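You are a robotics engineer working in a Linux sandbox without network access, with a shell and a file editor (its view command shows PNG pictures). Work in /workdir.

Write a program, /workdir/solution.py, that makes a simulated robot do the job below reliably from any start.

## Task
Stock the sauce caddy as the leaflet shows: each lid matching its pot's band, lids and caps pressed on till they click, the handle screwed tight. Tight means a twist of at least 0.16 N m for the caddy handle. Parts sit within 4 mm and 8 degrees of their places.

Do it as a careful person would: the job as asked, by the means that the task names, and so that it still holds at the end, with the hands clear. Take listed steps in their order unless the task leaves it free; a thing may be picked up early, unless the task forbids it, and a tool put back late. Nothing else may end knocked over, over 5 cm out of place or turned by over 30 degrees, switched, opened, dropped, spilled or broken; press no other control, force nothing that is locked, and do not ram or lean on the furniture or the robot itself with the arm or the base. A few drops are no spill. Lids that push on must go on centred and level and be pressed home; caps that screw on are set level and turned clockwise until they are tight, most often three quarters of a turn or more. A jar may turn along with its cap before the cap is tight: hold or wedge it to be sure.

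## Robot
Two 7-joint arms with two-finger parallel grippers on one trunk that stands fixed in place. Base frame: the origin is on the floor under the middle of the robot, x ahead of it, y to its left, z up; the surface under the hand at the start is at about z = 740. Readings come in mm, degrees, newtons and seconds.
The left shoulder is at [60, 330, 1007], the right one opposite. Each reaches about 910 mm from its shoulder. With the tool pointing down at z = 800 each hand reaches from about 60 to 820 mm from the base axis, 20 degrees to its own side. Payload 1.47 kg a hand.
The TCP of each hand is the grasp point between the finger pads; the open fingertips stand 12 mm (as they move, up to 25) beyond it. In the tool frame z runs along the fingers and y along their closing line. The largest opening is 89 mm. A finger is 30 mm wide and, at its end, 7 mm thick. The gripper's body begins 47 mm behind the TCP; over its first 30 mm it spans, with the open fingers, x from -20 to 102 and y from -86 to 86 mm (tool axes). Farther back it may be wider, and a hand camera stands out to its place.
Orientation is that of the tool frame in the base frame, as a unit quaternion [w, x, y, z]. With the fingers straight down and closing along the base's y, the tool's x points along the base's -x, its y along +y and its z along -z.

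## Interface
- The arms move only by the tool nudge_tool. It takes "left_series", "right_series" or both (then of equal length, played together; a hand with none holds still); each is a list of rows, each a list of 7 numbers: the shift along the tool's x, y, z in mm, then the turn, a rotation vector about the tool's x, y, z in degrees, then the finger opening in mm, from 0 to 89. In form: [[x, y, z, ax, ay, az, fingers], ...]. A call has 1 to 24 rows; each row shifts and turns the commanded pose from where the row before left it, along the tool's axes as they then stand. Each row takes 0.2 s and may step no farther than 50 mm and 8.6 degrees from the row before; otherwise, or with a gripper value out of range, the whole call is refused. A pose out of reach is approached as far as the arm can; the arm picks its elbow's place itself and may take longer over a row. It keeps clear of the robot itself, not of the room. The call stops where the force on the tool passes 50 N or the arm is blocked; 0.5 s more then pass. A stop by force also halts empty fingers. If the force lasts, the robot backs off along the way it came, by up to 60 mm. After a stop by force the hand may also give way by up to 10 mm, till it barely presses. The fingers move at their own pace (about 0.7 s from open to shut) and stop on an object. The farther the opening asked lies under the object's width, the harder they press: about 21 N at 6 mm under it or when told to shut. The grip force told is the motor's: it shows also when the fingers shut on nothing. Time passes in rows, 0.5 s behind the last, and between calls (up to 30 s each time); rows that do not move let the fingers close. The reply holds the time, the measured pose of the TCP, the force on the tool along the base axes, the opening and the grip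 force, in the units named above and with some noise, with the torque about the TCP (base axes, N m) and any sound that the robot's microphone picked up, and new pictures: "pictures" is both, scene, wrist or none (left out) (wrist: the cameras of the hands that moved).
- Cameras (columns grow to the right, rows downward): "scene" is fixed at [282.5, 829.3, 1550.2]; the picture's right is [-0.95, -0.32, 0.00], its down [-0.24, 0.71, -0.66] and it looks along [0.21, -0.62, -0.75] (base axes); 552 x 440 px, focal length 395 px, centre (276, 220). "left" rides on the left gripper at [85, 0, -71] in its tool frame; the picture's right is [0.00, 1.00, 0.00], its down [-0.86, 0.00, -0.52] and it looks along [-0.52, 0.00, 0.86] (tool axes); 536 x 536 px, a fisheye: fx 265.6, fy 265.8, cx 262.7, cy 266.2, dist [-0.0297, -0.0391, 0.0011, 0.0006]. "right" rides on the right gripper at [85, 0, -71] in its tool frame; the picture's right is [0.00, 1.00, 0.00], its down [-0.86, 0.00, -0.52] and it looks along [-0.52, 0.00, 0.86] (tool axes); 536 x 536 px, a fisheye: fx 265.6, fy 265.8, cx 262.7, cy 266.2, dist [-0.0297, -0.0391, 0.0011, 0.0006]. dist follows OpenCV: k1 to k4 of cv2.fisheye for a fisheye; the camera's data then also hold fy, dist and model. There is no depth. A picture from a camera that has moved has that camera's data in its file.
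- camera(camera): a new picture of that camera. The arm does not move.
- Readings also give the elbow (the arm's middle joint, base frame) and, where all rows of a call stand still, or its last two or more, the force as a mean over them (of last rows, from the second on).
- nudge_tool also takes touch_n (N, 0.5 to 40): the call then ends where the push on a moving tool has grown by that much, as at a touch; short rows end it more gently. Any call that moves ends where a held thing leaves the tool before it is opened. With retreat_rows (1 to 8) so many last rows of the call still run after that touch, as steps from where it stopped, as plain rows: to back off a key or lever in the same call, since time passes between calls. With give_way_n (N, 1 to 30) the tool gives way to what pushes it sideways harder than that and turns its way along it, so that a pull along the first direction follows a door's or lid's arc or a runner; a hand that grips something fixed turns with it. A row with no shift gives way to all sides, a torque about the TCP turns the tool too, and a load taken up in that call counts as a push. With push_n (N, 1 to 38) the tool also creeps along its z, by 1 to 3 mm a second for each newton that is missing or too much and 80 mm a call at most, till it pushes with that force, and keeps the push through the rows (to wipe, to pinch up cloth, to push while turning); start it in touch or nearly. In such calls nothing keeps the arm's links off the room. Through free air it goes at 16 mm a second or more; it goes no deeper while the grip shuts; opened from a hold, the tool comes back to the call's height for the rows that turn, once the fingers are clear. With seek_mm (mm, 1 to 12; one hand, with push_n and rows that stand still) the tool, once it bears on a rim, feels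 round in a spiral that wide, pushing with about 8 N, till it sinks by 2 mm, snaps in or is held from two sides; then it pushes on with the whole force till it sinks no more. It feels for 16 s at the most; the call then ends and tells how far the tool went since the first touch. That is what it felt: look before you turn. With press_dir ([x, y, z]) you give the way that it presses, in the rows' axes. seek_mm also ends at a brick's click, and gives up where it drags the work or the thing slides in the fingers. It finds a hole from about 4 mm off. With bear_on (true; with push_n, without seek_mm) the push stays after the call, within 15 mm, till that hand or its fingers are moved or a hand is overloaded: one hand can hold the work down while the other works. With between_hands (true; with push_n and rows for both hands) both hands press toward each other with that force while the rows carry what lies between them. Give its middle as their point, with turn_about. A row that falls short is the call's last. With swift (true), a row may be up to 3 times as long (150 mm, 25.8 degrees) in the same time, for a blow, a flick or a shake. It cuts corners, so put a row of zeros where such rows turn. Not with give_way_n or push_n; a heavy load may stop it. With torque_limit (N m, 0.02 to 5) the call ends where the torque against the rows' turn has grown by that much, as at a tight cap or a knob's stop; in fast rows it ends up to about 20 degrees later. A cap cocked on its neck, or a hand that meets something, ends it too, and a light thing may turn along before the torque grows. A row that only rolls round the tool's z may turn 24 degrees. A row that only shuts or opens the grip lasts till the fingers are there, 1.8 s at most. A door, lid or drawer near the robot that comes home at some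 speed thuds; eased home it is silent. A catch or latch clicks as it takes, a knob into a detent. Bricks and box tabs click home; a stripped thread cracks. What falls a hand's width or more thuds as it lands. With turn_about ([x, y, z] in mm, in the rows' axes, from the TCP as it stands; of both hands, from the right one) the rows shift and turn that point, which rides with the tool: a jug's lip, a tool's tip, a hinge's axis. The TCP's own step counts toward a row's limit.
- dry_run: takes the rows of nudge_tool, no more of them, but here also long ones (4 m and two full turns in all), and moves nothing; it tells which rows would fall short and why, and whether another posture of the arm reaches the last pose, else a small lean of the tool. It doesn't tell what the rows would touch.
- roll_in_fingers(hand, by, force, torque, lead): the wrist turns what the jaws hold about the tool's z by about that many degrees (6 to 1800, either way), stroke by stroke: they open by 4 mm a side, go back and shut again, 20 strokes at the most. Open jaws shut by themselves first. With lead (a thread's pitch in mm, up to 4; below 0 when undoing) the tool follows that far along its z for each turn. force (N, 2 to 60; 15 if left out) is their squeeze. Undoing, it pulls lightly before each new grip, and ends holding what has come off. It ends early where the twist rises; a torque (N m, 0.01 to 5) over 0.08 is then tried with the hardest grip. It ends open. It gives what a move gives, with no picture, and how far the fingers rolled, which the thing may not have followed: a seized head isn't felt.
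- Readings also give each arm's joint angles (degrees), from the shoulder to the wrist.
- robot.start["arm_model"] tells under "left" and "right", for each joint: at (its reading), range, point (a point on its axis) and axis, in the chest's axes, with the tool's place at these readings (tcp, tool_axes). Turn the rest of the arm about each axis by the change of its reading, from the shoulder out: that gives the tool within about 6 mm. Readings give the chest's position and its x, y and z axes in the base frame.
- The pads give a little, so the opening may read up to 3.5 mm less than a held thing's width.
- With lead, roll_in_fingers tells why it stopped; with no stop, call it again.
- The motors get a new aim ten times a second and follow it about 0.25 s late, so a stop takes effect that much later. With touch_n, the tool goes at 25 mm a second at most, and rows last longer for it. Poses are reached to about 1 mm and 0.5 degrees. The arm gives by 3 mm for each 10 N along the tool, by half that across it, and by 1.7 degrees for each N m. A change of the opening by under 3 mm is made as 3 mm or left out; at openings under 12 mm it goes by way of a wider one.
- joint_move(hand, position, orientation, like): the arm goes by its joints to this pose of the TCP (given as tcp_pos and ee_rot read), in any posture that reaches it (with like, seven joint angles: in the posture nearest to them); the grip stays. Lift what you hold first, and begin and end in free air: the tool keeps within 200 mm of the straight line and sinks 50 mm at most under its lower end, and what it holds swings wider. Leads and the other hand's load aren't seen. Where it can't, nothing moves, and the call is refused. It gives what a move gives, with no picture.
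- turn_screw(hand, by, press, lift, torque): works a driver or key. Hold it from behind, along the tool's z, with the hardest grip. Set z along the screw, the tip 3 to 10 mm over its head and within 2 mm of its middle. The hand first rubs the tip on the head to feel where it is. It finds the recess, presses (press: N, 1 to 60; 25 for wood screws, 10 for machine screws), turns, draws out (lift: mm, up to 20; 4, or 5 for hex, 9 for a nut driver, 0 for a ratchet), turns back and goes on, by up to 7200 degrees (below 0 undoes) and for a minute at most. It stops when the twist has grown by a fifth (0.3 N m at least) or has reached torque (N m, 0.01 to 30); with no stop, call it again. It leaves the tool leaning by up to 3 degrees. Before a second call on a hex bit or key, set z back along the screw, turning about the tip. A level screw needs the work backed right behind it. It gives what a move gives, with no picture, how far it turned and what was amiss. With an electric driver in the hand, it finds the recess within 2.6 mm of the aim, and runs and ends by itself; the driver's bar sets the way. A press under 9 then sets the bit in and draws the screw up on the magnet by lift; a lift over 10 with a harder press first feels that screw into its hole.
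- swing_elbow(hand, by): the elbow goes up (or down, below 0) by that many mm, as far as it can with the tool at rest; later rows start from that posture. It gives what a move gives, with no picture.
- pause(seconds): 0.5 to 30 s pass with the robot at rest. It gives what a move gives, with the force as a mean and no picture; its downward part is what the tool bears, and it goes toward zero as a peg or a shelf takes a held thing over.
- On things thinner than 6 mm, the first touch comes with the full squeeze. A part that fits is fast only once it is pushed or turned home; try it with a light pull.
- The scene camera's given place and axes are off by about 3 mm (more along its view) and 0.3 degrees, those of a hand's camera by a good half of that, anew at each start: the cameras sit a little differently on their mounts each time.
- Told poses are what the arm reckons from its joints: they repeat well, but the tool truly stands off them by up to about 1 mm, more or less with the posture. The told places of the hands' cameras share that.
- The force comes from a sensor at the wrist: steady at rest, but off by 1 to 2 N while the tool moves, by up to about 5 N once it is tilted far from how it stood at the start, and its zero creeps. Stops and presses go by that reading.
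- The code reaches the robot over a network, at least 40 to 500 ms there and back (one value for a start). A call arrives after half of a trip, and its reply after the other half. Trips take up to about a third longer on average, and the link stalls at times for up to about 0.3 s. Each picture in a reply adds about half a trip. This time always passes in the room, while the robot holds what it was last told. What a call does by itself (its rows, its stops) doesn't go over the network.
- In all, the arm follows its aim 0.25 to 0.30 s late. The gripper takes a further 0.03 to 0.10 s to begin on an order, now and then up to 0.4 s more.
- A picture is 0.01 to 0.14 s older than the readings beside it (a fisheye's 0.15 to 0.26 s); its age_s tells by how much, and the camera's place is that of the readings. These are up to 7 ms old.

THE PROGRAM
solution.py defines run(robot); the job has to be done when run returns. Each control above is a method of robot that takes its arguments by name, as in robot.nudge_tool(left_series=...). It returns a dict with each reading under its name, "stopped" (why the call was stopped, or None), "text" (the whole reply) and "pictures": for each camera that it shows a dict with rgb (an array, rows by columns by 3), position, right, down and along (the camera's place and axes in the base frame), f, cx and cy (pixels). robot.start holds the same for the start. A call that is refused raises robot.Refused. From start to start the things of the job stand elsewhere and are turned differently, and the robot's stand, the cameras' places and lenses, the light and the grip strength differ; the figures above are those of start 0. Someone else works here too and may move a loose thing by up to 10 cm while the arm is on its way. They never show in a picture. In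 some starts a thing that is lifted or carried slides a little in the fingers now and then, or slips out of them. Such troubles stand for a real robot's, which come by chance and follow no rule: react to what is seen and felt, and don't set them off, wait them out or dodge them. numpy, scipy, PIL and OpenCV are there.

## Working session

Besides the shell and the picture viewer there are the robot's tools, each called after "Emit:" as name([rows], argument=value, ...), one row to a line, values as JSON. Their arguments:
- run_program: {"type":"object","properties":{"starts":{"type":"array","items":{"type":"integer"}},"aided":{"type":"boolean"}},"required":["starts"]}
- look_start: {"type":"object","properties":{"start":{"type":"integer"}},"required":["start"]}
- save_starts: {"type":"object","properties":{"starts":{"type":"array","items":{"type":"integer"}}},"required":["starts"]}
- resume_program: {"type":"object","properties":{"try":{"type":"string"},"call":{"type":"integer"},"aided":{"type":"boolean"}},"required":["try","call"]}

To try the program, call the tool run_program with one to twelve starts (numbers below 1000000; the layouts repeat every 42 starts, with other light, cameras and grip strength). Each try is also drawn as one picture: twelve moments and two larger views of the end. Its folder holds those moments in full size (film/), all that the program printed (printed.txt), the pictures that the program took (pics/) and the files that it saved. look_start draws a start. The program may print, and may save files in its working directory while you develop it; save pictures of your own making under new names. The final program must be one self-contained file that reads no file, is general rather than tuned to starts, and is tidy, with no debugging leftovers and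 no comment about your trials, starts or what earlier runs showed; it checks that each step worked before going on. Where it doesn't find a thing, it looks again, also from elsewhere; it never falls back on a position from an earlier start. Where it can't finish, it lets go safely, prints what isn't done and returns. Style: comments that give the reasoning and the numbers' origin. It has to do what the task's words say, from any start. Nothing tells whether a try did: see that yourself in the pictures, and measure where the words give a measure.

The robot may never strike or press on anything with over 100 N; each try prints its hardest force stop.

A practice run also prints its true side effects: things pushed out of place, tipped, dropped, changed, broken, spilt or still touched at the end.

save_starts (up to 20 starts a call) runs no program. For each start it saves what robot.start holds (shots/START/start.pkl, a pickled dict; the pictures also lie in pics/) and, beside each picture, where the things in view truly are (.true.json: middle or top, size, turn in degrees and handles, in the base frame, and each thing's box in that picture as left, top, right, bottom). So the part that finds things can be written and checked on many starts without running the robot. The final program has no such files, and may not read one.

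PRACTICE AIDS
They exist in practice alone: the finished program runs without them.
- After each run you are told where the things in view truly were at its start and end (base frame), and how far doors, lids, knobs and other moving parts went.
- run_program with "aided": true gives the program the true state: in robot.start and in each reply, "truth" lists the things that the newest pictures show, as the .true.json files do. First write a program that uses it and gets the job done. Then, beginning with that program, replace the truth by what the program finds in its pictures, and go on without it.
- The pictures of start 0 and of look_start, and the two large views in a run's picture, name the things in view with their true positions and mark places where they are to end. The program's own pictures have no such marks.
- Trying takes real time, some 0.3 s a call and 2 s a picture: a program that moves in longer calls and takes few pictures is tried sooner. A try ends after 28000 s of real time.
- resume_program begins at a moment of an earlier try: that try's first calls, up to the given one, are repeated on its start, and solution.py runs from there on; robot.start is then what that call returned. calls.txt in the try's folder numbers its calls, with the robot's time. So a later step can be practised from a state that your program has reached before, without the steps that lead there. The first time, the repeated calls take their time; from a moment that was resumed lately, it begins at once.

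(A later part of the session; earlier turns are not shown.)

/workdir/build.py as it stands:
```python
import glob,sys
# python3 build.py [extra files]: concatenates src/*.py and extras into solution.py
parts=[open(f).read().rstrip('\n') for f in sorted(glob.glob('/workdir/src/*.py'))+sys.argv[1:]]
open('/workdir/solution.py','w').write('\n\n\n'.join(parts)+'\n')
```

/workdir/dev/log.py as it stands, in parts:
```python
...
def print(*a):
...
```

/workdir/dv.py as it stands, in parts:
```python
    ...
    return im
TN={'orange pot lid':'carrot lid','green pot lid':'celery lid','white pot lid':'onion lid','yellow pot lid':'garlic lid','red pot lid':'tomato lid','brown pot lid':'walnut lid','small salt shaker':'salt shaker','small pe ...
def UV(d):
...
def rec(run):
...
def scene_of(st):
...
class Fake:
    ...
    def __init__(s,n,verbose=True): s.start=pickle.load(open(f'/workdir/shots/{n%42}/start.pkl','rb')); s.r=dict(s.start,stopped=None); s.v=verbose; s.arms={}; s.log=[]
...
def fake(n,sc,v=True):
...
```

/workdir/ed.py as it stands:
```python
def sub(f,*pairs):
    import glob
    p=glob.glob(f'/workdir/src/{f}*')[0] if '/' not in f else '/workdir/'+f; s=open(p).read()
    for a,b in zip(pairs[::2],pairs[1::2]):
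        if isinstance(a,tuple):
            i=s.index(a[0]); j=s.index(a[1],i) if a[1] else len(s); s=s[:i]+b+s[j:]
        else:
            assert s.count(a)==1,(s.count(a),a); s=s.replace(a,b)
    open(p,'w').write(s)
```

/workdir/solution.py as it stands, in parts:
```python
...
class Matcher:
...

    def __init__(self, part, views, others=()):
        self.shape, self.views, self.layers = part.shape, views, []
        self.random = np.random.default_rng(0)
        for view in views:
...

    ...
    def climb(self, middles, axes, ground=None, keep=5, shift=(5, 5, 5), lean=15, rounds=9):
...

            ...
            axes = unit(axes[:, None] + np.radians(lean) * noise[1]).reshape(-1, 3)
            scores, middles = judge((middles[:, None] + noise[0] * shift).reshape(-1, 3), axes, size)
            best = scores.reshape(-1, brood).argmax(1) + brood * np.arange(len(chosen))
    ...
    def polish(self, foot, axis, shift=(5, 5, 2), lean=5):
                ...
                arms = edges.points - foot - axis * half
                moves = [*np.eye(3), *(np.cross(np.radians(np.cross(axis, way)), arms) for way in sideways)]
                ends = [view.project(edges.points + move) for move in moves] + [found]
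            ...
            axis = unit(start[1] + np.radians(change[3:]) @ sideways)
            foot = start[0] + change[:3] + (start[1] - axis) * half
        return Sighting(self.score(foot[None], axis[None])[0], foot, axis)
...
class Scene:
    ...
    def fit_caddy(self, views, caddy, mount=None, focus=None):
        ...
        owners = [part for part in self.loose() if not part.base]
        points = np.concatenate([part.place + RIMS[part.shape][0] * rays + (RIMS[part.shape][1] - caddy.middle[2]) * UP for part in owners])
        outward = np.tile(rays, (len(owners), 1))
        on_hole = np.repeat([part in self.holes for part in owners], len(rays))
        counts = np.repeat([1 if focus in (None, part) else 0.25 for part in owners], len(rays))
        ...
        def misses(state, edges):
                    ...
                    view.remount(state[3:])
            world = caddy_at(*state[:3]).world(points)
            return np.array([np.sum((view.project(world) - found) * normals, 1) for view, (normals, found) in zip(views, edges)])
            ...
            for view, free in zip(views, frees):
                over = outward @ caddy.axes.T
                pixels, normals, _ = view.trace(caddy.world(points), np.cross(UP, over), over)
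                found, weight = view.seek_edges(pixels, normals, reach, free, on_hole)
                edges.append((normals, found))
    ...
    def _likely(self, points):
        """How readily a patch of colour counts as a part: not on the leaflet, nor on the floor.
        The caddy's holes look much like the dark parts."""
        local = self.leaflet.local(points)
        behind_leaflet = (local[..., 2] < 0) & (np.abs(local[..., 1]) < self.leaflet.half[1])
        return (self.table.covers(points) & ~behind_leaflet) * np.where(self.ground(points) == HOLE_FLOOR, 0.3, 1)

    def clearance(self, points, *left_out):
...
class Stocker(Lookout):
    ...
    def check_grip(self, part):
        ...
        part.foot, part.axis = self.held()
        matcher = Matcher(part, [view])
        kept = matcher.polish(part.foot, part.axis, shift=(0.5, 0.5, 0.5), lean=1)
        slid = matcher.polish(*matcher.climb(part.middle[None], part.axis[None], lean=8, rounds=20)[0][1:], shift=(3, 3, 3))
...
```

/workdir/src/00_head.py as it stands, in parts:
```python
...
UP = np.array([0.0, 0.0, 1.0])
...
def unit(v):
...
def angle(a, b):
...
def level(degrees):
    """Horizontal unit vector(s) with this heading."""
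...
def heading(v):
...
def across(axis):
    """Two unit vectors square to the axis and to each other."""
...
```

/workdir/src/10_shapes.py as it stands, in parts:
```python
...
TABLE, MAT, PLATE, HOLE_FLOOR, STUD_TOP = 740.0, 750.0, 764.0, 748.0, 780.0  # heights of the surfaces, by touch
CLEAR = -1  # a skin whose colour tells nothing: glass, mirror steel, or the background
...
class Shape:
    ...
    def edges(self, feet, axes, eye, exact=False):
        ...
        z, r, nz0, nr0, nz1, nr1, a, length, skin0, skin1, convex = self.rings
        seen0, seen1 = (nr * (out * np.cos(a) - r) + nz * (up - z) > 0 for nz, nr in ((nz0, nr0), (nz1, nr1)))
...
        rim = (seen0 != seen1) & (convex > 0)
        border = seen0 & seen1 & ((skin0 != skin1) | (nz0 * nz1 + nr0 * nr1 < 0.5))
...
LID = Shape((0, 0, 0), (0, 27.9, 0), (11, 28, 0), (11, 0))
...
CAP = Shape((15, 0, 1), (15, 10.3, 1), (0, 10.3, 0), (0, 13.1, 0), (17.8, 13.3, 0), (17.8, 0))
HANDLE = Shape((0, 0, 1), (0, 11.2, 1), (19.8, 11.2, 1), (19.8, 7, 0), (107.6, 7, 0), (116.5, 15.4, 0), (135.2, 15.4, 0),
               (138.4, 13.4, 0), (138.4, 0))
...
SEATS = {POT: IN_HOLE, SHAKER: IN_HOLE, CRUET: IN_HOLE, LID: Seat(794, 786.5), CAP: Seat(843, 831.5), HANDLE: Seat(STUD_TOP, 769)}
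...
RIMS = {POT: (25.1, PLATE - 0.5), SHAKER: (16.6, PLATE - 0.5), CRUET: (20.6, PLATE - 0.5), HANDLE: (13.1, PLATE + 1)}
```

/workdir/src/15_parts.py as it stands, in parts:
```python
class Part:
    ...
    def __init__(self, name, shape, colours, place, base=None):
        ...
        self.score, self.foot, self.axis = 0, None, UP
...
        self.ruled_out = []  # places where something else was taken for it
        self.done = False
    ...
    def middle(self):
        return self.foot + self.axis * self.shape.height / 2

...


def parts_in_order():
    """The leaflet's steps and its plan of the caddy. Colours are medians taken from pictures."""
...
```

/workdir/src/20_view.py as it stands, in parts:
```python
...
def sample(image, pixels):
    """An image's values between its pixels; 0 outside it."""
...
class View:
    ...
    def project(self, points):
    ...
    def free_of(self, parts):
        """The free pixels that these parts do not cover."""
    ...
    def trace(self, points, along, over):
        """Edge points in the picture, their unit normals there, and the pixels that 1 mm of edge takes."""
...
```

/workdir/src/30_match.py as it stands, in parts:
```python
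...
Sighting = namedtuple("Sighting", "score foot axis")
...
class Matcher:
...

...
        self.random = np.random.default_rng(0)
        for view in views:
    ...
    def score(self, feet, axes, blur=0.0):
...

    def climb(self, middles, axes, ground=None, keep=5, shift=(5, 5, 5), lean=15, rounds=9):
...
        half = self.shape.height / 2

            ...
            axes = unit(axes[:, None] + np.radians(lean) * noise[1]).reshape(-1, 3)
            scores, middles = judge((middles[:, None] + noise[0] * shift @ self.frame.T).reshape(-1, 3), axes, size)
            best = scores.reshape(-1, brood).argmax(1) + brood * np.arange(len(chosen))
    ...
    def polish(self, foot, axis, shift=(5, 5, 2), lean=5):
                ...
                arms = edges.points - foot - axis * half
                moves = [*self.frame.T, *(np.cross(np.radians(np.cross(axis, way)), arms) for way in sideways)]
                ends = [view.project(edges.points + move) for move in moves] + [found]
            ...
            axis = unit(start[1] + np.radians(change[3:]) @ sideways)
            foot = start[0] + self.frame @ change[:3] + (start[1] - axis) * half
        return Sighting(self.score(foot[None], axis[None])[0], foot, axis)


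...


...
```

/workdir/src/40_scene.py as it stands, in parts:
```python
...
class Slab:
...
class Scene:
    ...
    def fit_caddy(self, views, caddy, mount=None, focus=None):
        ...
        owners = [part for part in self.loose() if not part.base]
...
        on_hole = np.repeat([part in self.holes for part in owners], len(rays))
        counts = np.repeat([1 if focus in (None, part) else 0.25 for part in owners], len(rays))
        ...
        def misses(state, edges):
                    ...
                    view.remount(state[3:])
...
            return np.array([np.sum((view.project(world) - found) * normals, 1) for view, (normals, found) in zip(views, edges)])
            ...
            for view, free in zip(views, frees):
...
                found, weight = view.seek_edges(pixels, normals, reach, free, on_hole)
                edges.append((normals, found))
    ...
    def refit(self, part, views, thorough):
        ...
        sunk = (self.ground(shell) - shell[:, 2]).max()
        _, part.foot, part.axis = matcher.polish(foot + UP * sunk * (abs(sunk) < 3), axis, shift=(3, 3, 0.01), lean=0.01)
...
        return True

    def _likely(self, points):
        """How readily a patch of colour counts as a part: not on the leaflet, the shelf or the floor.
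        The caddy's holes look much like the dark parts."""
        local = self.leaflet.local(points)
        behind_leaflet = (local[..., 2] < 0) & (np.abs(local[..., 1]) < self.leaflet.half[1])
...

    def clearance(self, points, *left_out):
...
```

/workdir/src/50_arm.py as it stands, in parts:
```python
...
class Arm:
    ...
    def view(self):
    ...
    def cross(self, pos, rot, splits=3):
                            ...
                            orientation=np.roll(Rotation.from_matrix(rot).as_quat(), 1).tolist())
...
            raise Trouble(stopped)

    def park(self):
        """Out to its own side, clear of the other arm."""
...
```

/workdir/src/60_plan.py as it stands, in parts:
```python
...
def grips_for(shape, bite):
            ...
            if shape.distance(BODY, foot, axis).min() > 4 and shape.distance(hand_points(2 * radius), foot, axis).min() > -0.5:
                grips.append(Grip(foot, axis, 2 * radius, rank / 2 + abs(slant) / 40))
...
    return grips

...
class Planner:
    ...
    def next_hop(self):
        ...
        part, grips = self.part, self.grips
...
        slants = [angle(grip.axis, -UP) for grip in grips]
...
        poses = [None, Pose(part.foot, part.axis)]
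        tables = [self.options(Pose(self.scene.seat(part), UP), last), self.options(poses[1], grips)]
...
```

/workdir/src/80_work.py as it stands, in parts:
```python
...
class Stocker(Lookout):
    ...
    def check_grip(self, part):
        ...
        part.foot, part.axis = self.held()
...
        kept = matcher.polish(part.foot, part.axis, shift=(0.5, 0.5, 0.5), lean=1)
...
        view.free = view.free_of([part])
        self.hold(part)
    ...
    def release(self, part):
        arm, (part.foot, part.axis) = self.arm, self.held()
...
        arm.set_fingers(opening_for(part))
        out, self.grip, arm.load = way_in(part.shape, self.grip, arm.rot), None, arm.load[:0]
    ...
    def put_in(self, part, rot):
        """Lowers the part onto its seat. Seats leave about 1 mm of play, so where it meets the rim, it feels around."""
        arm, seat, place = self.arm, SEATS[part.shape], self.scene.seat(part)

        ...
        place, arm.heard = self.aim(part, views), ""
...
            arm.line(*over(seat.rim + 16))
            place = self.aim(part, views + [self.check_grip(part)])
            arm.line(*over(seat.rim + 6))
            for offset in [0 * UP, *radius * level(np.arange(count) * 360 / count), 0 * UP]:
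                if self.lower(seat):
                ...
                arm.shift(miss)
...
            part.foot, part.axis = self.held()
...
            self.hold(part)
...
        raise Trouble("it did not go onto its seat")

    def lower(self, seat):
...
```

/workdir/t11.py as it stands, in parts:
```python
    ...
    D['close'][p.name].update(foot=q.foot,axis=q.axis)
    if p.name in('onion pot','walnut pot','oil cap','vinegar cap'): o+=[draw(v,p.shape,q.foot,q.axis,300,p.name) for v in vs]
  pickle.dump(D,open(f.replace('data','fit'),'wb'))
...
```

View /workdir/v/a.png

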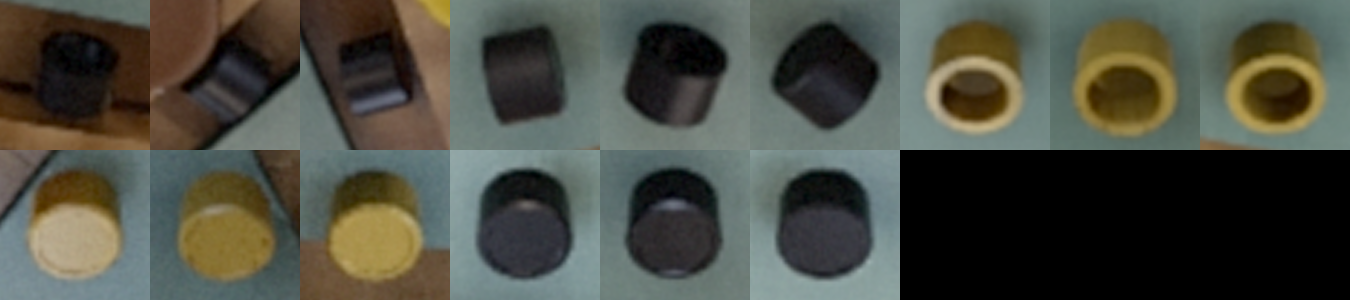

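```bash
cd /workdir && python3 - <<'E'
from ed import sub
sub('10',
'''        seen0, seen1 = (nr * (out * np.cos(a) - r) + nz * (up - z) > 0 for nz, nr in ((nz0, nr0), (nz1, nr1)))
''','''        seen0, seen1 = (nr * (out * np.cos(a) - r) + nz * (up - z) > 0 for nz, nr in ((nz0, nr0), (nz1, nr1)))
        mirrors = np.abs(up - z) < 0.33 * out  # a flat end that is seen at a grazing angle shows the room
        skin0, skin1 = np.where(mirrors & (nr0 == 0), CLEAR, skin0), np.where(mirrors & (nr1 == 0), CLEAR, skin1)
''')
sub('15',
'''        self.ruled_out = []''','''        self.laid = UP  # its axis when it last left the fingers
        self.ruled_out = []''',
'''        return self.foot + self.axis * self.shape.height / 2
''','''        return self.foot + self.axis * self.shape.height / 2

    def swap_ends(self):
        self.foot, self.axis = self.foot + self.axis * self.shape.height, -self.axis
''')
sub('30',
'''    def climb(self, middles, axes, ground=None, keep=5, shift=(5, 5, 5), lean=15, rounds=9):
        """Random ascent in shrinking steps (mm, degrees) from the best few of the given poses.
        Returns where each ended, the best first."""
''','''    def climb(self, middles, axes, ground=None, keep=5, shift=(5, 5, 5), lean=15, rounds=9):
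        """Random ascent in shrinking steps (mm along the frame's axes, degrees) from the best few of the
        given poses. Returns where each ended, the best first."""
''',
'noise[0] * shift).reshape','noise[0] * shift @ self.frame.T).reshape',
'''    def __init__(self, part, views, others=()):
        self.shape, self.views, self.layers = part.shape, views, []
''','''    def __init__(self, part, views, others=(), frame=np.eye(3)):
        self.shape, self.views, self.frame, self.layers = part.shape, views, frame, []
''',
'moves = [*np.eye(3), ','moves = [*self.frame.T, ',
'foot = start[0] + change[:3] +','foot = start[0] + self.frame @ change[:3] +',
'''        return Sighting(self.score(foot[None], axis[None])[0], foot, axis)
''','''        return Sighting(self.score(foot[None], axis[None])[0], foot, axis)


def hollow_up(cap, views):
    """Whether a standing cap shows its hollow. That is about a third as bright as the brim, while a top is even."""
    face = cap.middle + cap.axis * np.sign(cap.axis[2]) * cap.shape.height / 2
    rays = level(np.arange(0, 360, 15))[:, :2] @ np.array(across(cap.axis))
    inside, brim = (np.array([32 * sample(view.image, view.project(face + radius * rays)).mean(1) + 10 for view in views])
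                    for radius in (8, 11.3))
    return np.median(inside / brim) < 0.75
''')
sub('40',
'''        points = np.concatenate([part.place + RIMS[part.shape][0] * rays + (RIMS[part.shape][1] - caddy.middle[2]) * UP for part in owners])
        outward = np.tile(rays, (len(owners), 1))
''','''        centres = np.repeat([part.place + (RIMS[part.shape][1] - caddy.middle[2]) * UP for part in owners], len(rays), 0)
        spokes = np.concatenate([RIMS[part.shape][0] * rays for part in owners])
''','world = caddy_at(*state[:3]).world(points)','world = caddy_at(*state[:3]).world(centres) + spokes',
'''                over = outward @ caddy.axes.T
                pixels, normals, _ = view.trace(caddy.world(points), np.cross(UP, over), over)
''','''                pixels, normals, _ = view.trace(caddy.world(centres) + spokes, np.cross(UP, unit(spokes)), spokes)
''',
'''shift=(3, 3, 0.01), lean=0.01)
        return True
''','''shift=(3, 3, 0.01), lean=0.01)
        if part.base:  # the outline of a lid or cap does not tell its ends apart
            if part.shape is CAP and abs(part.axis[2]) > 0.7:
                part.laid = -UP if hollow_up(part, views) else UP
            if part.axis @ part.laid < -0.5:
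                part.swap_ends()
        return True
''',
'''not on the leaflet, nor on the floor.
''','''not on the leaflet, the shelf or the floor.
''',
'''        return (self.table.covers(points) & ~behind_leaflet) * np.where(self.ground(points) == HOLE_FLOOR, 0.3, 1)
''','''        in_the_open = self.table.covers(points) & ~behind_leaflet & ~self.shelf.covers(points, 60)
        return in_the_open * np.where(self.ground(points) == HOLE_FLOOR, 0.3, 1)
''')
sub('50',
'''        if stopped:
            raise Trouble(stopped)

    def park''','''        if stopped and stopped.startswith("refused"):  # plain rows can follow the same arc
            for pose in zip(path[4::4], turns[4::4]):
                self.line(*pose)
        elif stopped:
            raise Trouble(stopped)

    def park''')
sub('60',
'''                grips.append(Grip(foot, axis, 2 * radius, rank / 2 + abs(slant) / 40))
''','''                grips.append(Grip(foot, axis, 2 * radius, rank / 2 + abs(slant) / 40))
    if shape is LID:  # it is so flat that, upside down, it is taken as it would be from the top
        grips = [grip for grip in grips if grip.axis[2] < -0.5]
        grips += [Grip(foot + axis * shape.height, -axis, width, cost + 2) for foot, axis, width, cost in grips]
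''',
('''        # A part goes into its place under''','''        poses = [None'''),
'''        # A part goes into its place under a nearly upright hand. The handle is turned about the tool's axis;
        # a lid or cap has to have stood upright before, where it shows which way up it is.
        limit = 1 if part.shape is HANDLE else 25 if part.base else 40
        slants = [angle(grip.axis, -UP) for grip in grips]
        last = [grip._replace(cost=grip.cost + (slant / 12 if slant < limit else np.inf)) for grip, slant in zip(grips, slants)]
''')
sub('80',
('''        matcher = Matcher(part, [view])
''','''        view.free = view.free_of([part])'''),
'''        matcher = Matcher(part, [view], frame=self.arm.rot)
        kept = matcher.polish(part.foot, part.axis, shift=(0.5, 0.5, 0.5), lean=1)
        # It can slide only along the pads. One picture tells little of depth and tilt, so a change has to be well borne out.
        _, foot, axis = matcher.climb(part.middle[None], part.axis[None], shift=(5, 0, 5), lean=0 if part.base else 6, rounds=20)[0]
        slid = matcher.polish(foot, axis, shift=(2, 0.3, 2), lean=1)
        doubt = 0.06 + 0.005 * angle(slid.axis, part.axis)
        _, part.foot, part.axis = slid if slid.score > kept.score + doubt else kept
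''',
'''        raise Trouble("it did not go onto its seat")
''','''        if part.shape is LID:  # the right way up, a lid finds the pot's rim from farther off than that
            part.foot, part.axis = self.held()
            part.swap_ends()
            self.hold(part)
            (foot, axis), rot = self.source
            self.source = Pose(foot + axis * LID.height, -axis), rot
        raise Trouble("it did not go onto its seat")
''',
'''        arm, (part.foot, part.axis) = self.arm, self.held()
        arm.set_fingers''','''        arm, (part.foot, part.axis) = self.arm, self.held()
        part.laid = part.axis
        arm.set_fingers''')
E
cat > t20.py <<'E'
from dv import *
from multiprocessing import Pool
def go(a):
    run,k,nm,ax=a; R,P=rec(run); r=R[k]; sc=scene_of(r[3]); p=sc.by[nm]; out=[]
    if ax: p.swap_ends()
    else: sc.refit(p,[UV(P[i]) for i in r[2]],True)
    f,arms=fake(int(run[9:]),sc)
    for _ in range(5):
        h=Planner(sc,arms,p).next_hop(); out.append((round(angle(p.axis,UP)),h and (h.arm.name,round(90+heading(h.grip.axis[::2])),h.grip.foot.round().tolist())))
        if not h or not h.target: break
        p.foot,p.axis=h.target
    return a,out
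for x in Pool(2).map(go,[('023_start112',194,'oil cap',0),('023_start106',180,'vinegar cap',0),('023_start106',130,'oil cap',1),('023_start89',[k for k,r in enumerate(rec('023_start89')[0]) if r[:2]==('refit','garlic lid')][0],'garlic lid',1)]): print(x)
E
time python3 t20.py
```

```text
(('023_start112', 194, 'oil cap', 0), [(180, None)])
(('023_start106', 180, 'vinegar cap', 0), [(88, ('right', -36, [6.0, 0.0, 35.0])), (0, ('right', 12, [-4.0, 0.0, 30.0]))])
(('023_start106', 130, 'oil cap', 1), [(180, None)])
(('023_start89', 85, 'garlic lid', 1), [(180, ('left', 235, [-10.0, 0.0, 14.0])), (90, ('right', 55, [-19.0, 0.0, 20.0])), (0, ('left', 0, [-0.0, 0.0, 24.0]))])
real	0m18.561s
user	0m33.101s
sys	0m0.277s
```

```bash
cd /workdir && python3 - <<'E'
from ed import sub
sub('60',
('''    if shape is LID:  # it is so flat''','''    return grips'''),
'''    if shape in (LID, CAP):  # they are so short that, upside down, they are taken just as from the top
        grips = [grip for grip in grips if grip.axis[2] < 0.1]
        grips += [Grip(foot + axis * shape.height, -axis, width, cost + 2) for foot, axis, width, cost in grips if axis[2] < -0.1]
''','axis * (height + depth * cos + 15 * sin)','axis * (height + depth * cos * (abs(slant) < 90) + 15 * sin)')
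E
sed -i "s/('023_start106',180,'vinegar cap',0)/('023_start89',2,'carrot pot',1)/" t20.py; time python3 t20.py; cat > t25.py <<'E'
# replay check_grip on recorded grips: prints those that change or differ from truth
from dv import *
from types import SimpleNamespace as NS
for a in sys.argv[1:]:
    run,ks=a.split(':'); R,P=rec(run)
    for k in map(int,ks.split(',')):
        r=R[k]; v=UV(P[r[2][0]]); s=Stocker.__new__(Stocker); s.arm=NS(look=lambda:v,pos=v.tcp,rot=Rotation.from_matrix(v.tool).as_matrix(),width=r[3][2]); s.grip=Grip(*r[3]); p={p.name:p for p in parts_in_order()}[r[1]]
        s.check_grip(p); f,ax=s.held()
        print(run[9:],k,r[1],'d',(s.grip.foot-r[3][0]).round(1),round(angle(s.grip.axis,r[3][1])),r[5] and (r[5]['centre']-f-ax*p.shape.height/2).round(1))
E
python3 t25.py 023_start106:9,179,188,199,210 023_start112:56,101,201 023_start122:133,142 023_start123:124 023_start99:171
```

```text
(('023_start112', 194, 'oil cap', 0), [(180, ('left', 144, [-5.0, 0.0, 21.0])), (90, ('right', -36, [6.0, 0.0, 35.0])), (0, ('left', 0, [-0.0, 0.0, 28.0]))])
(('023_start89', 2, 'carrot pot', 1), [(180, ('right', 235, [15.0, 0.0, -3.0])), (90, ('right', -36, [25.0, 0.0, 42.0]))])
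(('023_start106', 130, 'oil cap', 1), [(180, ('left', 144, [-5.0, 0.0, 21.0])), (90, ('right', -36, [6.0, 0.0, 35.0])), (0, ('left', 12, [-4.0, 0.0, 30.0]))])
(('023_start89', 85, 'garlic lid', 1), [(180, ('left', 235, [-10.0, 0.0, 14.0])), (90, ('right', 55, [-19.0, 0.0, 20.0])), (0, ('left', 0, [-0.0, 0.0, 24.0]))])
106 9 carrot pot d [ 0.7 -0.1  5.3] 0 [-0.6  0.5 -1.4]
106 179 vinegar cap d [ 0.  -0.2 -0.1] 0 None
106 188 vinegar cap d [0.1 0.  0.1] 1 None
106 199 vinegar cap d [-0.2 -0.  -0.1] 1 None
106 210 vinegar cap d [0.2 0.1 0.1] 0 None
112 56 walnut pot d [0.8 0.1 2.7] 0 [-0.8 -0.3 -0.7]
112 101 tomato lid d [-3.9 -0.1  2.4] 1 [-0.1  0.7  0.6]
112 201 oil cap d [ 0.2 -0.   0. ] 0 None
122 133 oil cruet d [-0.5 -0.4  0.2] 0 [-0.4  0.8  0. ]
122 142 vinegar cruet d [ 0.3 -0.6  3.5] 1 [1.8 0.3 0.1]
123 124 pepper shaker d [-0.3 -0.  10.5] 7 [-2.8 -2.   5.3]
99 171 handle d [ 2.8 -0.2 -0.3] 1 None
real	0m30.540s
user	0m53.882s
sys	0m1.634s
```

```bash
cd /workdir && python3 - <<'E'
from ed import sub
sub('80',
'arm, seat, place = self.arm, SEATS[part.shape], self.scene.seat(part)','arm, seat, place, taken = self.arm, SEATS[part.shape], self.scene.seat(part), self.grip',
'for radius, count in ((1.1, 6), (2.2, 8)):','for radius, count, as_taken in ((1.1, 6, False), (2.2, 8, False), (1.1, 6, True)):',
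'''            arm.line(*over(seat.rim + 6))
''','''            if as_taken:  # the pictures may have shown a slide that never was
                self.grip = taken
            arm.line(*over(seat.rim + 6))
''')
E
python3 build.py dev/log.py
```

```text
(no output)
```

Emit:
run_program(starts=[106,112,93,87,96,101,114], aided=true)

```text
start 106: the program ran to its end; ended at 1926 s after 898 calls; force stops 0; side effects: none; picture: runs/024_start106/film.png
truly, at the start (base frame, mm): sauce caddy middle [646.0, 25.0, 760.0], turned -89.0 degrees; carrot pot middle [496.0, 346.0, 773.0], turned -92.0 degrees; celery pot middle [609.0, 451.0, 773.0], turned -157.0 degrees; onion pot middle [451.0, -378.0, 773.0], turned 126.0 degrees; garlic pot middle [554.0, -209.0, 773.0], turned -89.0 degrees; tomato pot middle [571.0, 263.0, 773.0], turned -92.0 degrees; walnut pot middle [477.0, -290.0, 773.0], turned -89.0 degrees; oil cruet middle [852.0, 492.0, 760.0], turned -67.0 degrees; vinegar cruet middle [720.0, -169.0, 797.0], turned 110.0 degrees; small salt shaker middle [650.0, 349.0, 783.0], turned 34.0 degrees; small pepper shaker middle [636.0, -328.0, 783.0], turned -89.0 degrees; orange pot lid middle [575.0, 329.0, 756.0], turned -1.0 degrees; green pot lid middle [493.0, 266.0, 756.0], turned -92.0 degrees; white pot lid middle [640.0, -246.0, 756.0], turned 35.0 degrees; yellow pot lid middle [468.0, -194.0, 756.0], turned -11.0 degrees; red pot lid middle [519.0, 429.0, 756.0], turned -5.0 degrees
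truly, at the end (base frame, mm): sauce caddy middle [646.0, 25.0, 760.0], turned -89.0 degrees; carrot pot middle [573.0, 134.0, 771.0], turned -92.0 degrees; celery pot middle [575.0, 60.0, 771.0], turned 173.0 degrees; onion pot middle [576.0, -15.0, 771.0], turned 168.0 degrees; garlic pot middle [578.0, -88.0, 771.0], turned -44.0 degrees; tomato pot middle [648.0, 135.0, 771.0], turned -78.0 degrees; walnut pot middle [652.0, -85.0, 771.0], turned -59.0 degrees; oil cruet middle [719.0, 137.0, 795.0], turned -93.0 degrees; vinegar cruet middle [724.0, -84.0, 795.0], turned 111.0 degrees; small salt shaker middle [720.0, 71.0, 781.0], turned 31.0 degrees; small pepper shaker middle [721.0, -19.0, 781.0], turned -55.0 degrees; orange pot lid middle [573.0, 134.0, 792.0], turned -31.0 degrees; green pot lid middle [575.0, 60.0, 792.0], turned -137.0 degrees; white pot lid middle [576.0, -15.0, 792.0], turned 128.0 degrees; yellow pot lid middle [578.0, -88.0, 792.0], turned 34.0 degrees; red pot lid middle [648.0, 135.0, 792.0], turned -35.0 degrees
salt shaker: the hand fell short of a pose
handle: stopped in row 4 (left hand): the held thing left the tool; the commanded pose is now the measured one
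The caddy is stocked.
END 898 2215.3229207992554 187.499028596

start 112: the program ran to its end; ended at 1683 s after 824 calls; force stops 0; side effects: none; picture: runs/024_start112/film.png
truly, at the start (base frame, mm): sauce caddy middle [388.0, -16.0, 760.0], turned -4.0 degrees; carrot pot middle [280.0, 293.0, 773.0], turned -92.0 degrees; celery pot middle [380.0, 386.0, 773.0], turned -108.0 degrees; onion pot middle [268.0, -444.0, 773.0], turned -14.0 degrees; garlic pot middle [474.0, -188.0, 768.0], turned -128.0 degrees; tomato pot middle [351.0, 153.0, 770.0], turned 105.0 degrees; walnut pot middle [271.0, -361.0, 773.0], turned -45.0 degrees; oil cruet middle [550.0, 320.0, 797.0], turned -88.0 degrees; vinegar cruet middle [489.0, -533.0, 760.0], turned 178.0 degrees; small salt shaker middle [447.0, 406.0, 783.0], turned -44.0 degrees; small pepper shaker middle [396.0, -247.0, 783.0], turned 166.0 degrees; orange pot lid middle [437.0, 270.0, 756.0], turned 160.0 degrees; green pot lid middle [252.0, 181.0, 755.0], turned -159.0 degrees; white pot lid middle [363.0, -330.0, 756.0], turned -90.0 degrees; yellow pot lid middle [285.0, -224.0, 756.0], turned -156.0 degrees; red pot lid middle [275.0, 421.0, 755.0], turned -126.0 degrees
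truly, at the end (base frame, mm): sauce caddy middle [388.0, -16.0, 760.0], turned -4.0 degrees; carrot pot middle [272.0, -78.0, 771.0], turned -123.0 degrees; celery pot middle [347.0, -85.0, 771.0], turned -169.0 degrees; onion pot middle [421.0, -90.0, 771.0], turned 32.0 degrees; garlic pot middle [495.0, -94.0, 771.0], turned -81.0 degrees; tomato pot middle [279.0, -5.0, 771.0], turned 133.0 degrees; walnut pot middle [500.0, -20.0, 771.0], turned 14.0 degrees; oil cruet middle [284.0, 68.0, 795.0], turned -143.0 degrees; vinegar cruet middle [505.0, 50.0, 795.0], turned 72.0 degrees; small salt shaker middle [349.0, 62.0, 781.0], turned -90.0 degrees; small pepper shaker middle [439.0, 56.0, 781.0], turned -148.0 degrees; orange pot lid middle [272.0, -78.0, 792.0], turned 100.0 degrees; green pot lid middle [347.0, -85.0, 792.0], turned -173.0 degrees; white pot lid middle [421.0, -90.0, 792.0], turned -76.0 degrees; yellow pot lid middle [495.0, -94.0, 792.0], turned -142.0 degrees; red pot lid middle [279.0, -5.0, 792.0], turned 85.0 degrees
oil cap: the fingers met something
oil cap: the fingers met something
handle: stopped in row 5 (right hand): the held thing left the tool; the commanded pose is now the measured on
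The caddy is stocked.
END 824 1936.5756368637085 168.764338155

start 93: the program ran to its end; ended at 5784 s after 2624 calls; force stops 0; side effects: caddy handle on the floor; picture: runs/024_start93/film.png
truly, at the start (base frame, mm): sauce caddy middle [438.0, 39.0, 760.0], turned -91.0 degrees; carrot pot middle [282.0, 354.0, 773.0], turned -94.0 degrees; celery pot middle [440.0, 493.0, 771.0], turned -152.0 degrees; onion pot middle [243.0, -364.0, 773.0], turned 31.0 degrees; garlic pot middle [364.0, -186.0, 773.0], turned -91.0 degrees; tomato pot middle [435.0, 358.0, 773.0], turned 111.0 degrees; walnut pot middle [228.0, -287.0, 769.0], turned -85.0 degrees; oil cruet middle [551.0, 430.0, 797.0], turned 78.0 degrees; vinegar cruet middle [608.0, -199.0, 787.0], turned -155.0 degrees; small salt shaker middle [367.0, 442.0, 783.0], turned 53.0 degrees; small pepper shaker middle [344.0, -356.0, 783.0], turned -12.0 degrees; orange pot lid middle [360.0, 349.0, 756.0], turned -94.0 degrees; green pot lid middle [359.0, 248.0, 756.0], turned 93.0 degrees; white pot lid middle [362.0, -266.0, 756.0], turned -91.0 degrees; yellow pot lid middle [241.0, -156.0, 753.0], turned 57.0 degrees; red pot lid middle [263.0, 442.0, 756.0], turned 118.0 degrees
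truly, at the end (base frame, mm): sauce caddy middle [439.0, 39.0, 760.0], turned -91.0 degrees; carrot pot middle [369.0, 150.0, 771.0], turned -108.0 degrees; celery pot middle [369.0, 77.0, 771.0], turned 80.0 degrees; onion pot middle [367.0, 2.0, 771.0], turned 91.0 degrees; garlic pot middle [367.0, -71.0, 771.0], turned -106.0 degrees; tomato pot middle [443.0, 150.0, 771.0], turned 94.0 degrees; walnut pot middle [227.0, -287.0, 769.0], turned -85.0 degrees; oil cruet middle [515.0, 149.0, 795.0], turned 47.0 degrees; vinegar cruet middle [513.0, -73.0, 795.0], turned -19.0 degrees; small salt shaker middle [514.0, 83.0, 781.0], turned 20.0 degrees; small pepper shaker middle [513.0, -6.0, 781.0], turned 33.0 degrees; orange pot lid middle [369.0, 150.0, 792.0], turned -153.0 degrees; green pot lid middle [369.0, 77.0, 792.0], turned 78.0 degrees; white pot lid middle [367.0, 2.0, 792.0], turned -62.0 degrees; yellow pot lid middle [367.0, -71.0, 792.0], turned 27.0 degrees; red pot lid middle [443.0, 150.0, 792.0], turned 73.0 degrees
walnut pot: the hand fell short of a pose
walnut pot: the hand fell short of a pose
walnut pot: the hand fell short of a pose
walnut pot: the hand fell short of a pose
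walnut pot: the hand fell short of a pose
walnut pot: the hand fell short of a pose
handle: stopped (right hand): the held thing left the tool; the commanded pose is now the measured one
handle: it was moved
handle: it was not found
handle: it was not found
handle: it was not found
handle: it was not found
Not done: walnut pot, walnut lid, handle
END 2618 5556.915952205658 833.782654001

start 87: the program ran to its end; ended at 1446 s after 732 calls; force stops 0; side effects: none; picture: runs/024_start87/film.png
truly, at the start (base frame, mm): sauce caddy middle [428.0, 130.0, 760.0], turned -90.0 degrees; carrot pot middle [270.0, 430.0, 773.0], turned -89.0 degrees; celery pot middle [426.0, 537.0, 773.0], turned -136.0 degrees; onion pot middle [285.0, -260.0, 773.0], turned -90.0 degrees; garlic pot middle [357.0, -60.0, 773.0], turned 82.0 degrees; tomato pot middle [371.0, 330.0, 773.0], turned 26.0 degrees; walnut pot middle [248.0, -183.0, 773.0], turned -54.0 degrees; oil cruet middle [576.0, 627.0, 760.0], turned 157.0 degrees; vinegar cruet middle [553.0, -144.0, 797.0], turned -94.0 degrees; small salt shaker middle [430.0, 450.0, 783.0], turned -33.0 degrees; small pepper shaker middle [443.0, -220.0, 783.0], turned -90.0 degrees; orange pot lid middle [348.0, 431.0, 756.0], turned -89.0 degrees; green pot lid middle [272.0, 350.0, 756.0], turned -89.0 degrees; white pot lid middle [363.0, -180.0, 756.0], turned -90.0 degrees; yellow pot lid middle [241.0, -56.0, 752.0], turned 173.0 degrees; red pot lid middle [328.0, 558.0, 755.0], turned 56.0 degrees
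truly, at the end (base frame, mm): sauce caddy middle [429.0, 130.0, 760.0], turned -90.0 degrees; carrot pot middle [358.0, 240.0, 771.0], turned -119.0 degrees; celery pot middle [358.0, 166.0, 771.0], turned 164.0 degrees; onion pot middle [358.0, 92.0, 771.0], turned -75.0 degrees; garlic pot middle [358.0, 18.0, 771.0], turned 67.0 degrees; tomato pot middle [431.0, 240.0, 771.0], turned 8.0 degrees; walnut pot middle [432.0, 18.0, 771.0], turned -30.0 degrees; oil cruet middle [504.0, 241.0, 795.0], turned 57.0 degrees; vinegar cruet middle [504.0, 19.0, 795.0], turned -47.0 degrees; small salt shaker middle [504.0, 174.0, 781.0], turned -48.0 degrees; small pepper shaker middle [504.0, 85.0, 781.0], turned -43.0 degrees; orange pot lid middle [358.0, 240.0, 792.0], turned -104.0 degrees; green pot lid middle [358.0, 166.0, 792.0], turned -90.0 degrees; white pot lid middle [358.0, 92.0, 792.0], turned -55.0 degrees; yellow pot lid middle [358.0, 18.0, 792.0], turned 173.0 degrees; red pot lid middle [431.0, 240.0, 792.0], turned -47.0 degrees
tomato pot: stopped in row 4 (left hand): the held thing left the tool; the commanded pose is now the measured
The caddy is stocked.
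END 732 1715.6581914424896 133.58361108

start 96: the program ran to its end; ended at 1620 s after 747 calls; force stops 0; side effects: none; picture: runs/024_start96/film.png
truly, at the start (base frame, mm): sauce caddy middle [572.0, 147.0, 760.0], turned -4.0 degrees; carrot pot middle [385.0, 440.0, 773.0], turned -90.0 degrees; celery pot middle [463.0, 520.0, 773.0], turned -90.0 degrees; onion pot middle [347.0, -298.0, 773.0], turned -23.0 degrees; garlic pot middle [463.0, -100.0, 773.0], turned -90.0 degrees; tomato pot middle [463.0, 360.0, 773.0], turned -90.0 degrees; walnut pot middle [449.0, -190.0, 773.0], turned 156.0 degrees; oil cruet middle [727.0, 357.0, 760.0], turned -90.0 degrees; vinegar cruet middle [696.0, -239.0, 787.0], turned 113.0 degrees; small salt shaker middle [526.0, 553.0, 783.0], turned -168.0 degrees; small pepper shaker middle [517.0, -171.0, 783.0], turned 14.0 degrees; orange pot lid middle [463.0, 440.0, 756.0], turned -90.0 degrees; green pot lid middle [348.0, 320.0, 752.0], turned 171.0 degrees; white pot lid middle [455.0, -289.0, 756.0], turned -169.0 degrees; yellow pot lid middle [385.0, -100.0, 756.0], turned -90.0 degrees; red pot lid middle [371.0, 562.0, 756.0], turned -142.0 degrees
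truly, at the end (base frame, mm): sauce caddy middle [572.0, 147.0, 760.0], turned -4.0 degrees; carrot pot middle [457.0, 85.0, 771.0], turned -120.0 degrees; celery pot middle [531.0, 80.0, 771.0], turned -134.0 degrees; onion pot middle [605.0, 74.0, 771.0], turned 8.0 degrees; garlic pot middle [679.0, 68.0, 771.0], turned -69.0 degrees; tomato pot middle [463.0, 159.0, 771.0], turned -121.0 degrees; walnut pot middle [684.0, 142.0, 771.0], turned 145.0 degrees; oil cruet middle [468.0, 231.0, 795.0], turned 170.0 degrees; vinegar cruet middle [689.0, 213.0, 795.0], turned 162.0 degrees; small salt shaker middle [534.0, 226.0, 781.0], turned 161.0 degrees; small pepper shaker middle [623.0, 218.0, 781.0], turned 29.0 degrees; orange pot lid middle [457.0, 85.0, 792.0], turned -120.0 degrees; green pot lid middle [531.0, 80.0, 792.0], turned 170.0 degrees; white pot lid middle [605.0, 74.0, 792.0], turned -143.0 degrees; yellow pot lid middle [679.0, 68.0, 792.0], turned -75.0 degrees; red pot lid middle [463.0, 159.0, 792.0], turned -172.0 degrees
garlic pot: stopped in row 4 (left hand): the held thing left the tool; the commanded pose is now the measured
vinegar cruet: stopped (right hand): the held thing left the tool; the commanded pose is now the measured one
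The caddy is stocked.
END 747 1834.9894325733185 161.92252888

start 101: the program ran to its end; ended at 4117 s after 1867 calls; force stops 0; side effects: none; picture: runs/024_start101/film.png
truly, at the start (base frame, mm): sauce caddy middle [537.0, 155.0, 760.0], turned 3.0 degrees; carrot pot middle [366.0, 440.0, 773.0], turned -93.0 degrees; celery pot middle [460.0, 557.0, 773.0], turned -88.0 degrees; onion pot middle [544.0, -321.0, 769.0], turned 58.0 degrees; garlic pot middle [463.0, -88.0, 773.0], turned 124.0 degrees; tomato pot middle [516.0, 426.0, 773.0], turned -95.0 degrees; walnut pot middle [327.0, -196.0, 769.0], turned 167.0 degrees; oil cruet middle [617.0, 441.0, 797.0], turned -155.0 degrees; vinegar cruet middle [694.0, -194.0, 787.0], turned 153.0 degrees; small salt shaker middle [522.0, 358.0, 783.0], turned 44.0 degrees; small pepper shaker middle [465.0, -269.0, 783.0], turned -35.0 degrees; orange pot lid middle [444.0, 436.0, 756.0], turned -93.0 degrees; green pot lid middle [428.0, 354.0, 756.0], turned -45.0 degrees; white pot lid middle [463.0, -180.0, 756.0], turned -90.0 degrees; yellow pot lid middle [345.0, -70.0, 753.0], turned 26.0 degrees; red pot lid middle [349.0, 540.0, 756.0], turned -170.0 degrees
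truly, at the end (base frame, mm): sauce caddy middle [537.0, 156.0, 760.0], turned 3.0 degrees; carrot pot middle [430.0, 80.0, 771.0], turned -123.0 degrees; celery pot middle [505.0, 83.0, 771.0], turned -133.0 degrees; onion pot middle [579.0, 87.0, 771.0], turned -167.0 degrees; tomato pot middle [427.0, 152.0, 771.0], turned -171.0 degrees; walnut pot middle [648.0, 165.0, 771.0], turned 139.0 degrees; oil cruet middle [909.0, 401.0, 760.0], turned -21.0 degrees; vinegar cruet middle [644.0, 237.0, 795.0], turned -179.0 degrees; small salt shaker middle [488.0, 228.0, 781.0], turned 45.0 degrees; small pepper shaker middle [578.0, 233.0, 781.0], turned 11.0 degrees; orange pot lid middle [430.0, 80.0, 792.0], turned -122.0 degrees; green pot lid middle [505.0, 83.0, 792.0], turned -62.0 degrees; white pot lid middle [579.0, 87.0, 792.0], turned -91.0 degrees; yellow pot lid middle [652.0, 91.0, 792.0], turned 41.0 degrees; red pot lid middle [427.0, 152.0, 792.0], turned 147.0 degrees; brown pot lid middle [648.0, 165.0, 792.0], turned -126.0 degrees
garlic pot: stopped in row 4 (left hand): the held thing left the tool; the commanded pose is now the measured
oil cruet: stopped (left hand): the held thing left the tool; the commanded pose is now the measured one
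oil cruet: it was not found
oil cruet: it was not found
oil cruet: it was not found
oil cruet: it is out of reach
oil cruet: it is out of reach
Not done: oil cruet, oil cap
END 1867 4124.718083143234 548.48195564

start 114: the program ran to its end; ended at 1865 s after 856 calls; force stops 0; side effects: none; picture: runs/024_start114/film.png
truly, at the start (base frame, mm): sauce caddy middle [432.0, 28.0, 760.0], turned -90.0 degrees; carrot pot middle [285.0, 340.0, 773.0], turned -90.0 degrees; celery pot middle [366.0, 457.0, 773.0], turned -138.0 degrees; onion pot middle [274.0, -394.0, 773.0], turned -76.0 degrees; garlic pot middle [363.0, -200.0, 773.0], turned -90.0 degrees; tomato pot middle [363.0, 260.0, 773.0], turned -90.0 degrees; walnut pot middle [285.0, -280.0, 773.0], turned -90.0 degrees; oil cruet middle [560.0, 327.0, 797.0], turned -18.0 degrees; vinegar cruet middle [591.0, -229.0, 787.0], turned -5.0 degrees; small salt shaker middle [429.0, 221.0, 783.0], turned -103.0 degrees; small pepper shaker middle [433.0, -362.0, 783.0], turned 129.0 degrees; orange pot lid middle [363.0, 340.0, 756.0], turned -90.0 degrees; green pot lid middle [236.0, 265.0, 754.0], turned 117.0 degrees; white pot lid middle [363.0, -280.0, 756.0], turned -90.0 degrees; yellow pot lid middle [285.0, -200.0, 756.0], turned -90.0 degrees; red pot lid middle [254.0, 473.0, 752.0], turned -98.0 degrees
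truly, at the end (base frame, mm): sauce caddy middle [433.0, 28.0, 760.0], turned -90.0 degrees; carrot pot middle [362.0, 139.0, 771.0], turned -105.0 degrees; celery pot middle [362.0, 65.0, 771.0], turned 178.0 degrees; onion pot middle [362.0, -8.0, 771.0], turned -31.0 degrees; garlic pot middle [363.0, -82.0, 771.0], turned -60.0 degrees; tomato pot middle [436.0, 139.0, 771.0], turned -120.0 degrees; walnut pot middle [437.0, -83.0, 771.0], turned -59.0 degrees; oil cruet middle [508.0, 139.0, 795.0], turned -33.0 degrees; vinegar cruet middle [509.0, -82.0, 795.0], turned 25.0 degrees; small salt shaker middle [508.0, 73.0, 781.0], turned -118.0 degrees; small pepper shaker middle [508.0, -16.0, 781.0], turned 144.0 degrees; orange pot lid middle [362.0, 139.0, 792.0], turned -105.0 degrees; green pot lid middle [362.0, 65.0, 792.0], turned 178.0 degrees; white pot lid middle [362.0, -8.0, 792.0], turned -60.0 degrees; yellow pot lid middle [363.0, -82.0, 792.0], turned -75.0 degrees; red pot lid middle [436.0, 139.0, 792.0], turned 112.0 degrees
vinegar cap: the fingers did not close on it
The caddy is stocked.
END 855 2133.1536848545074 181.20346523
```

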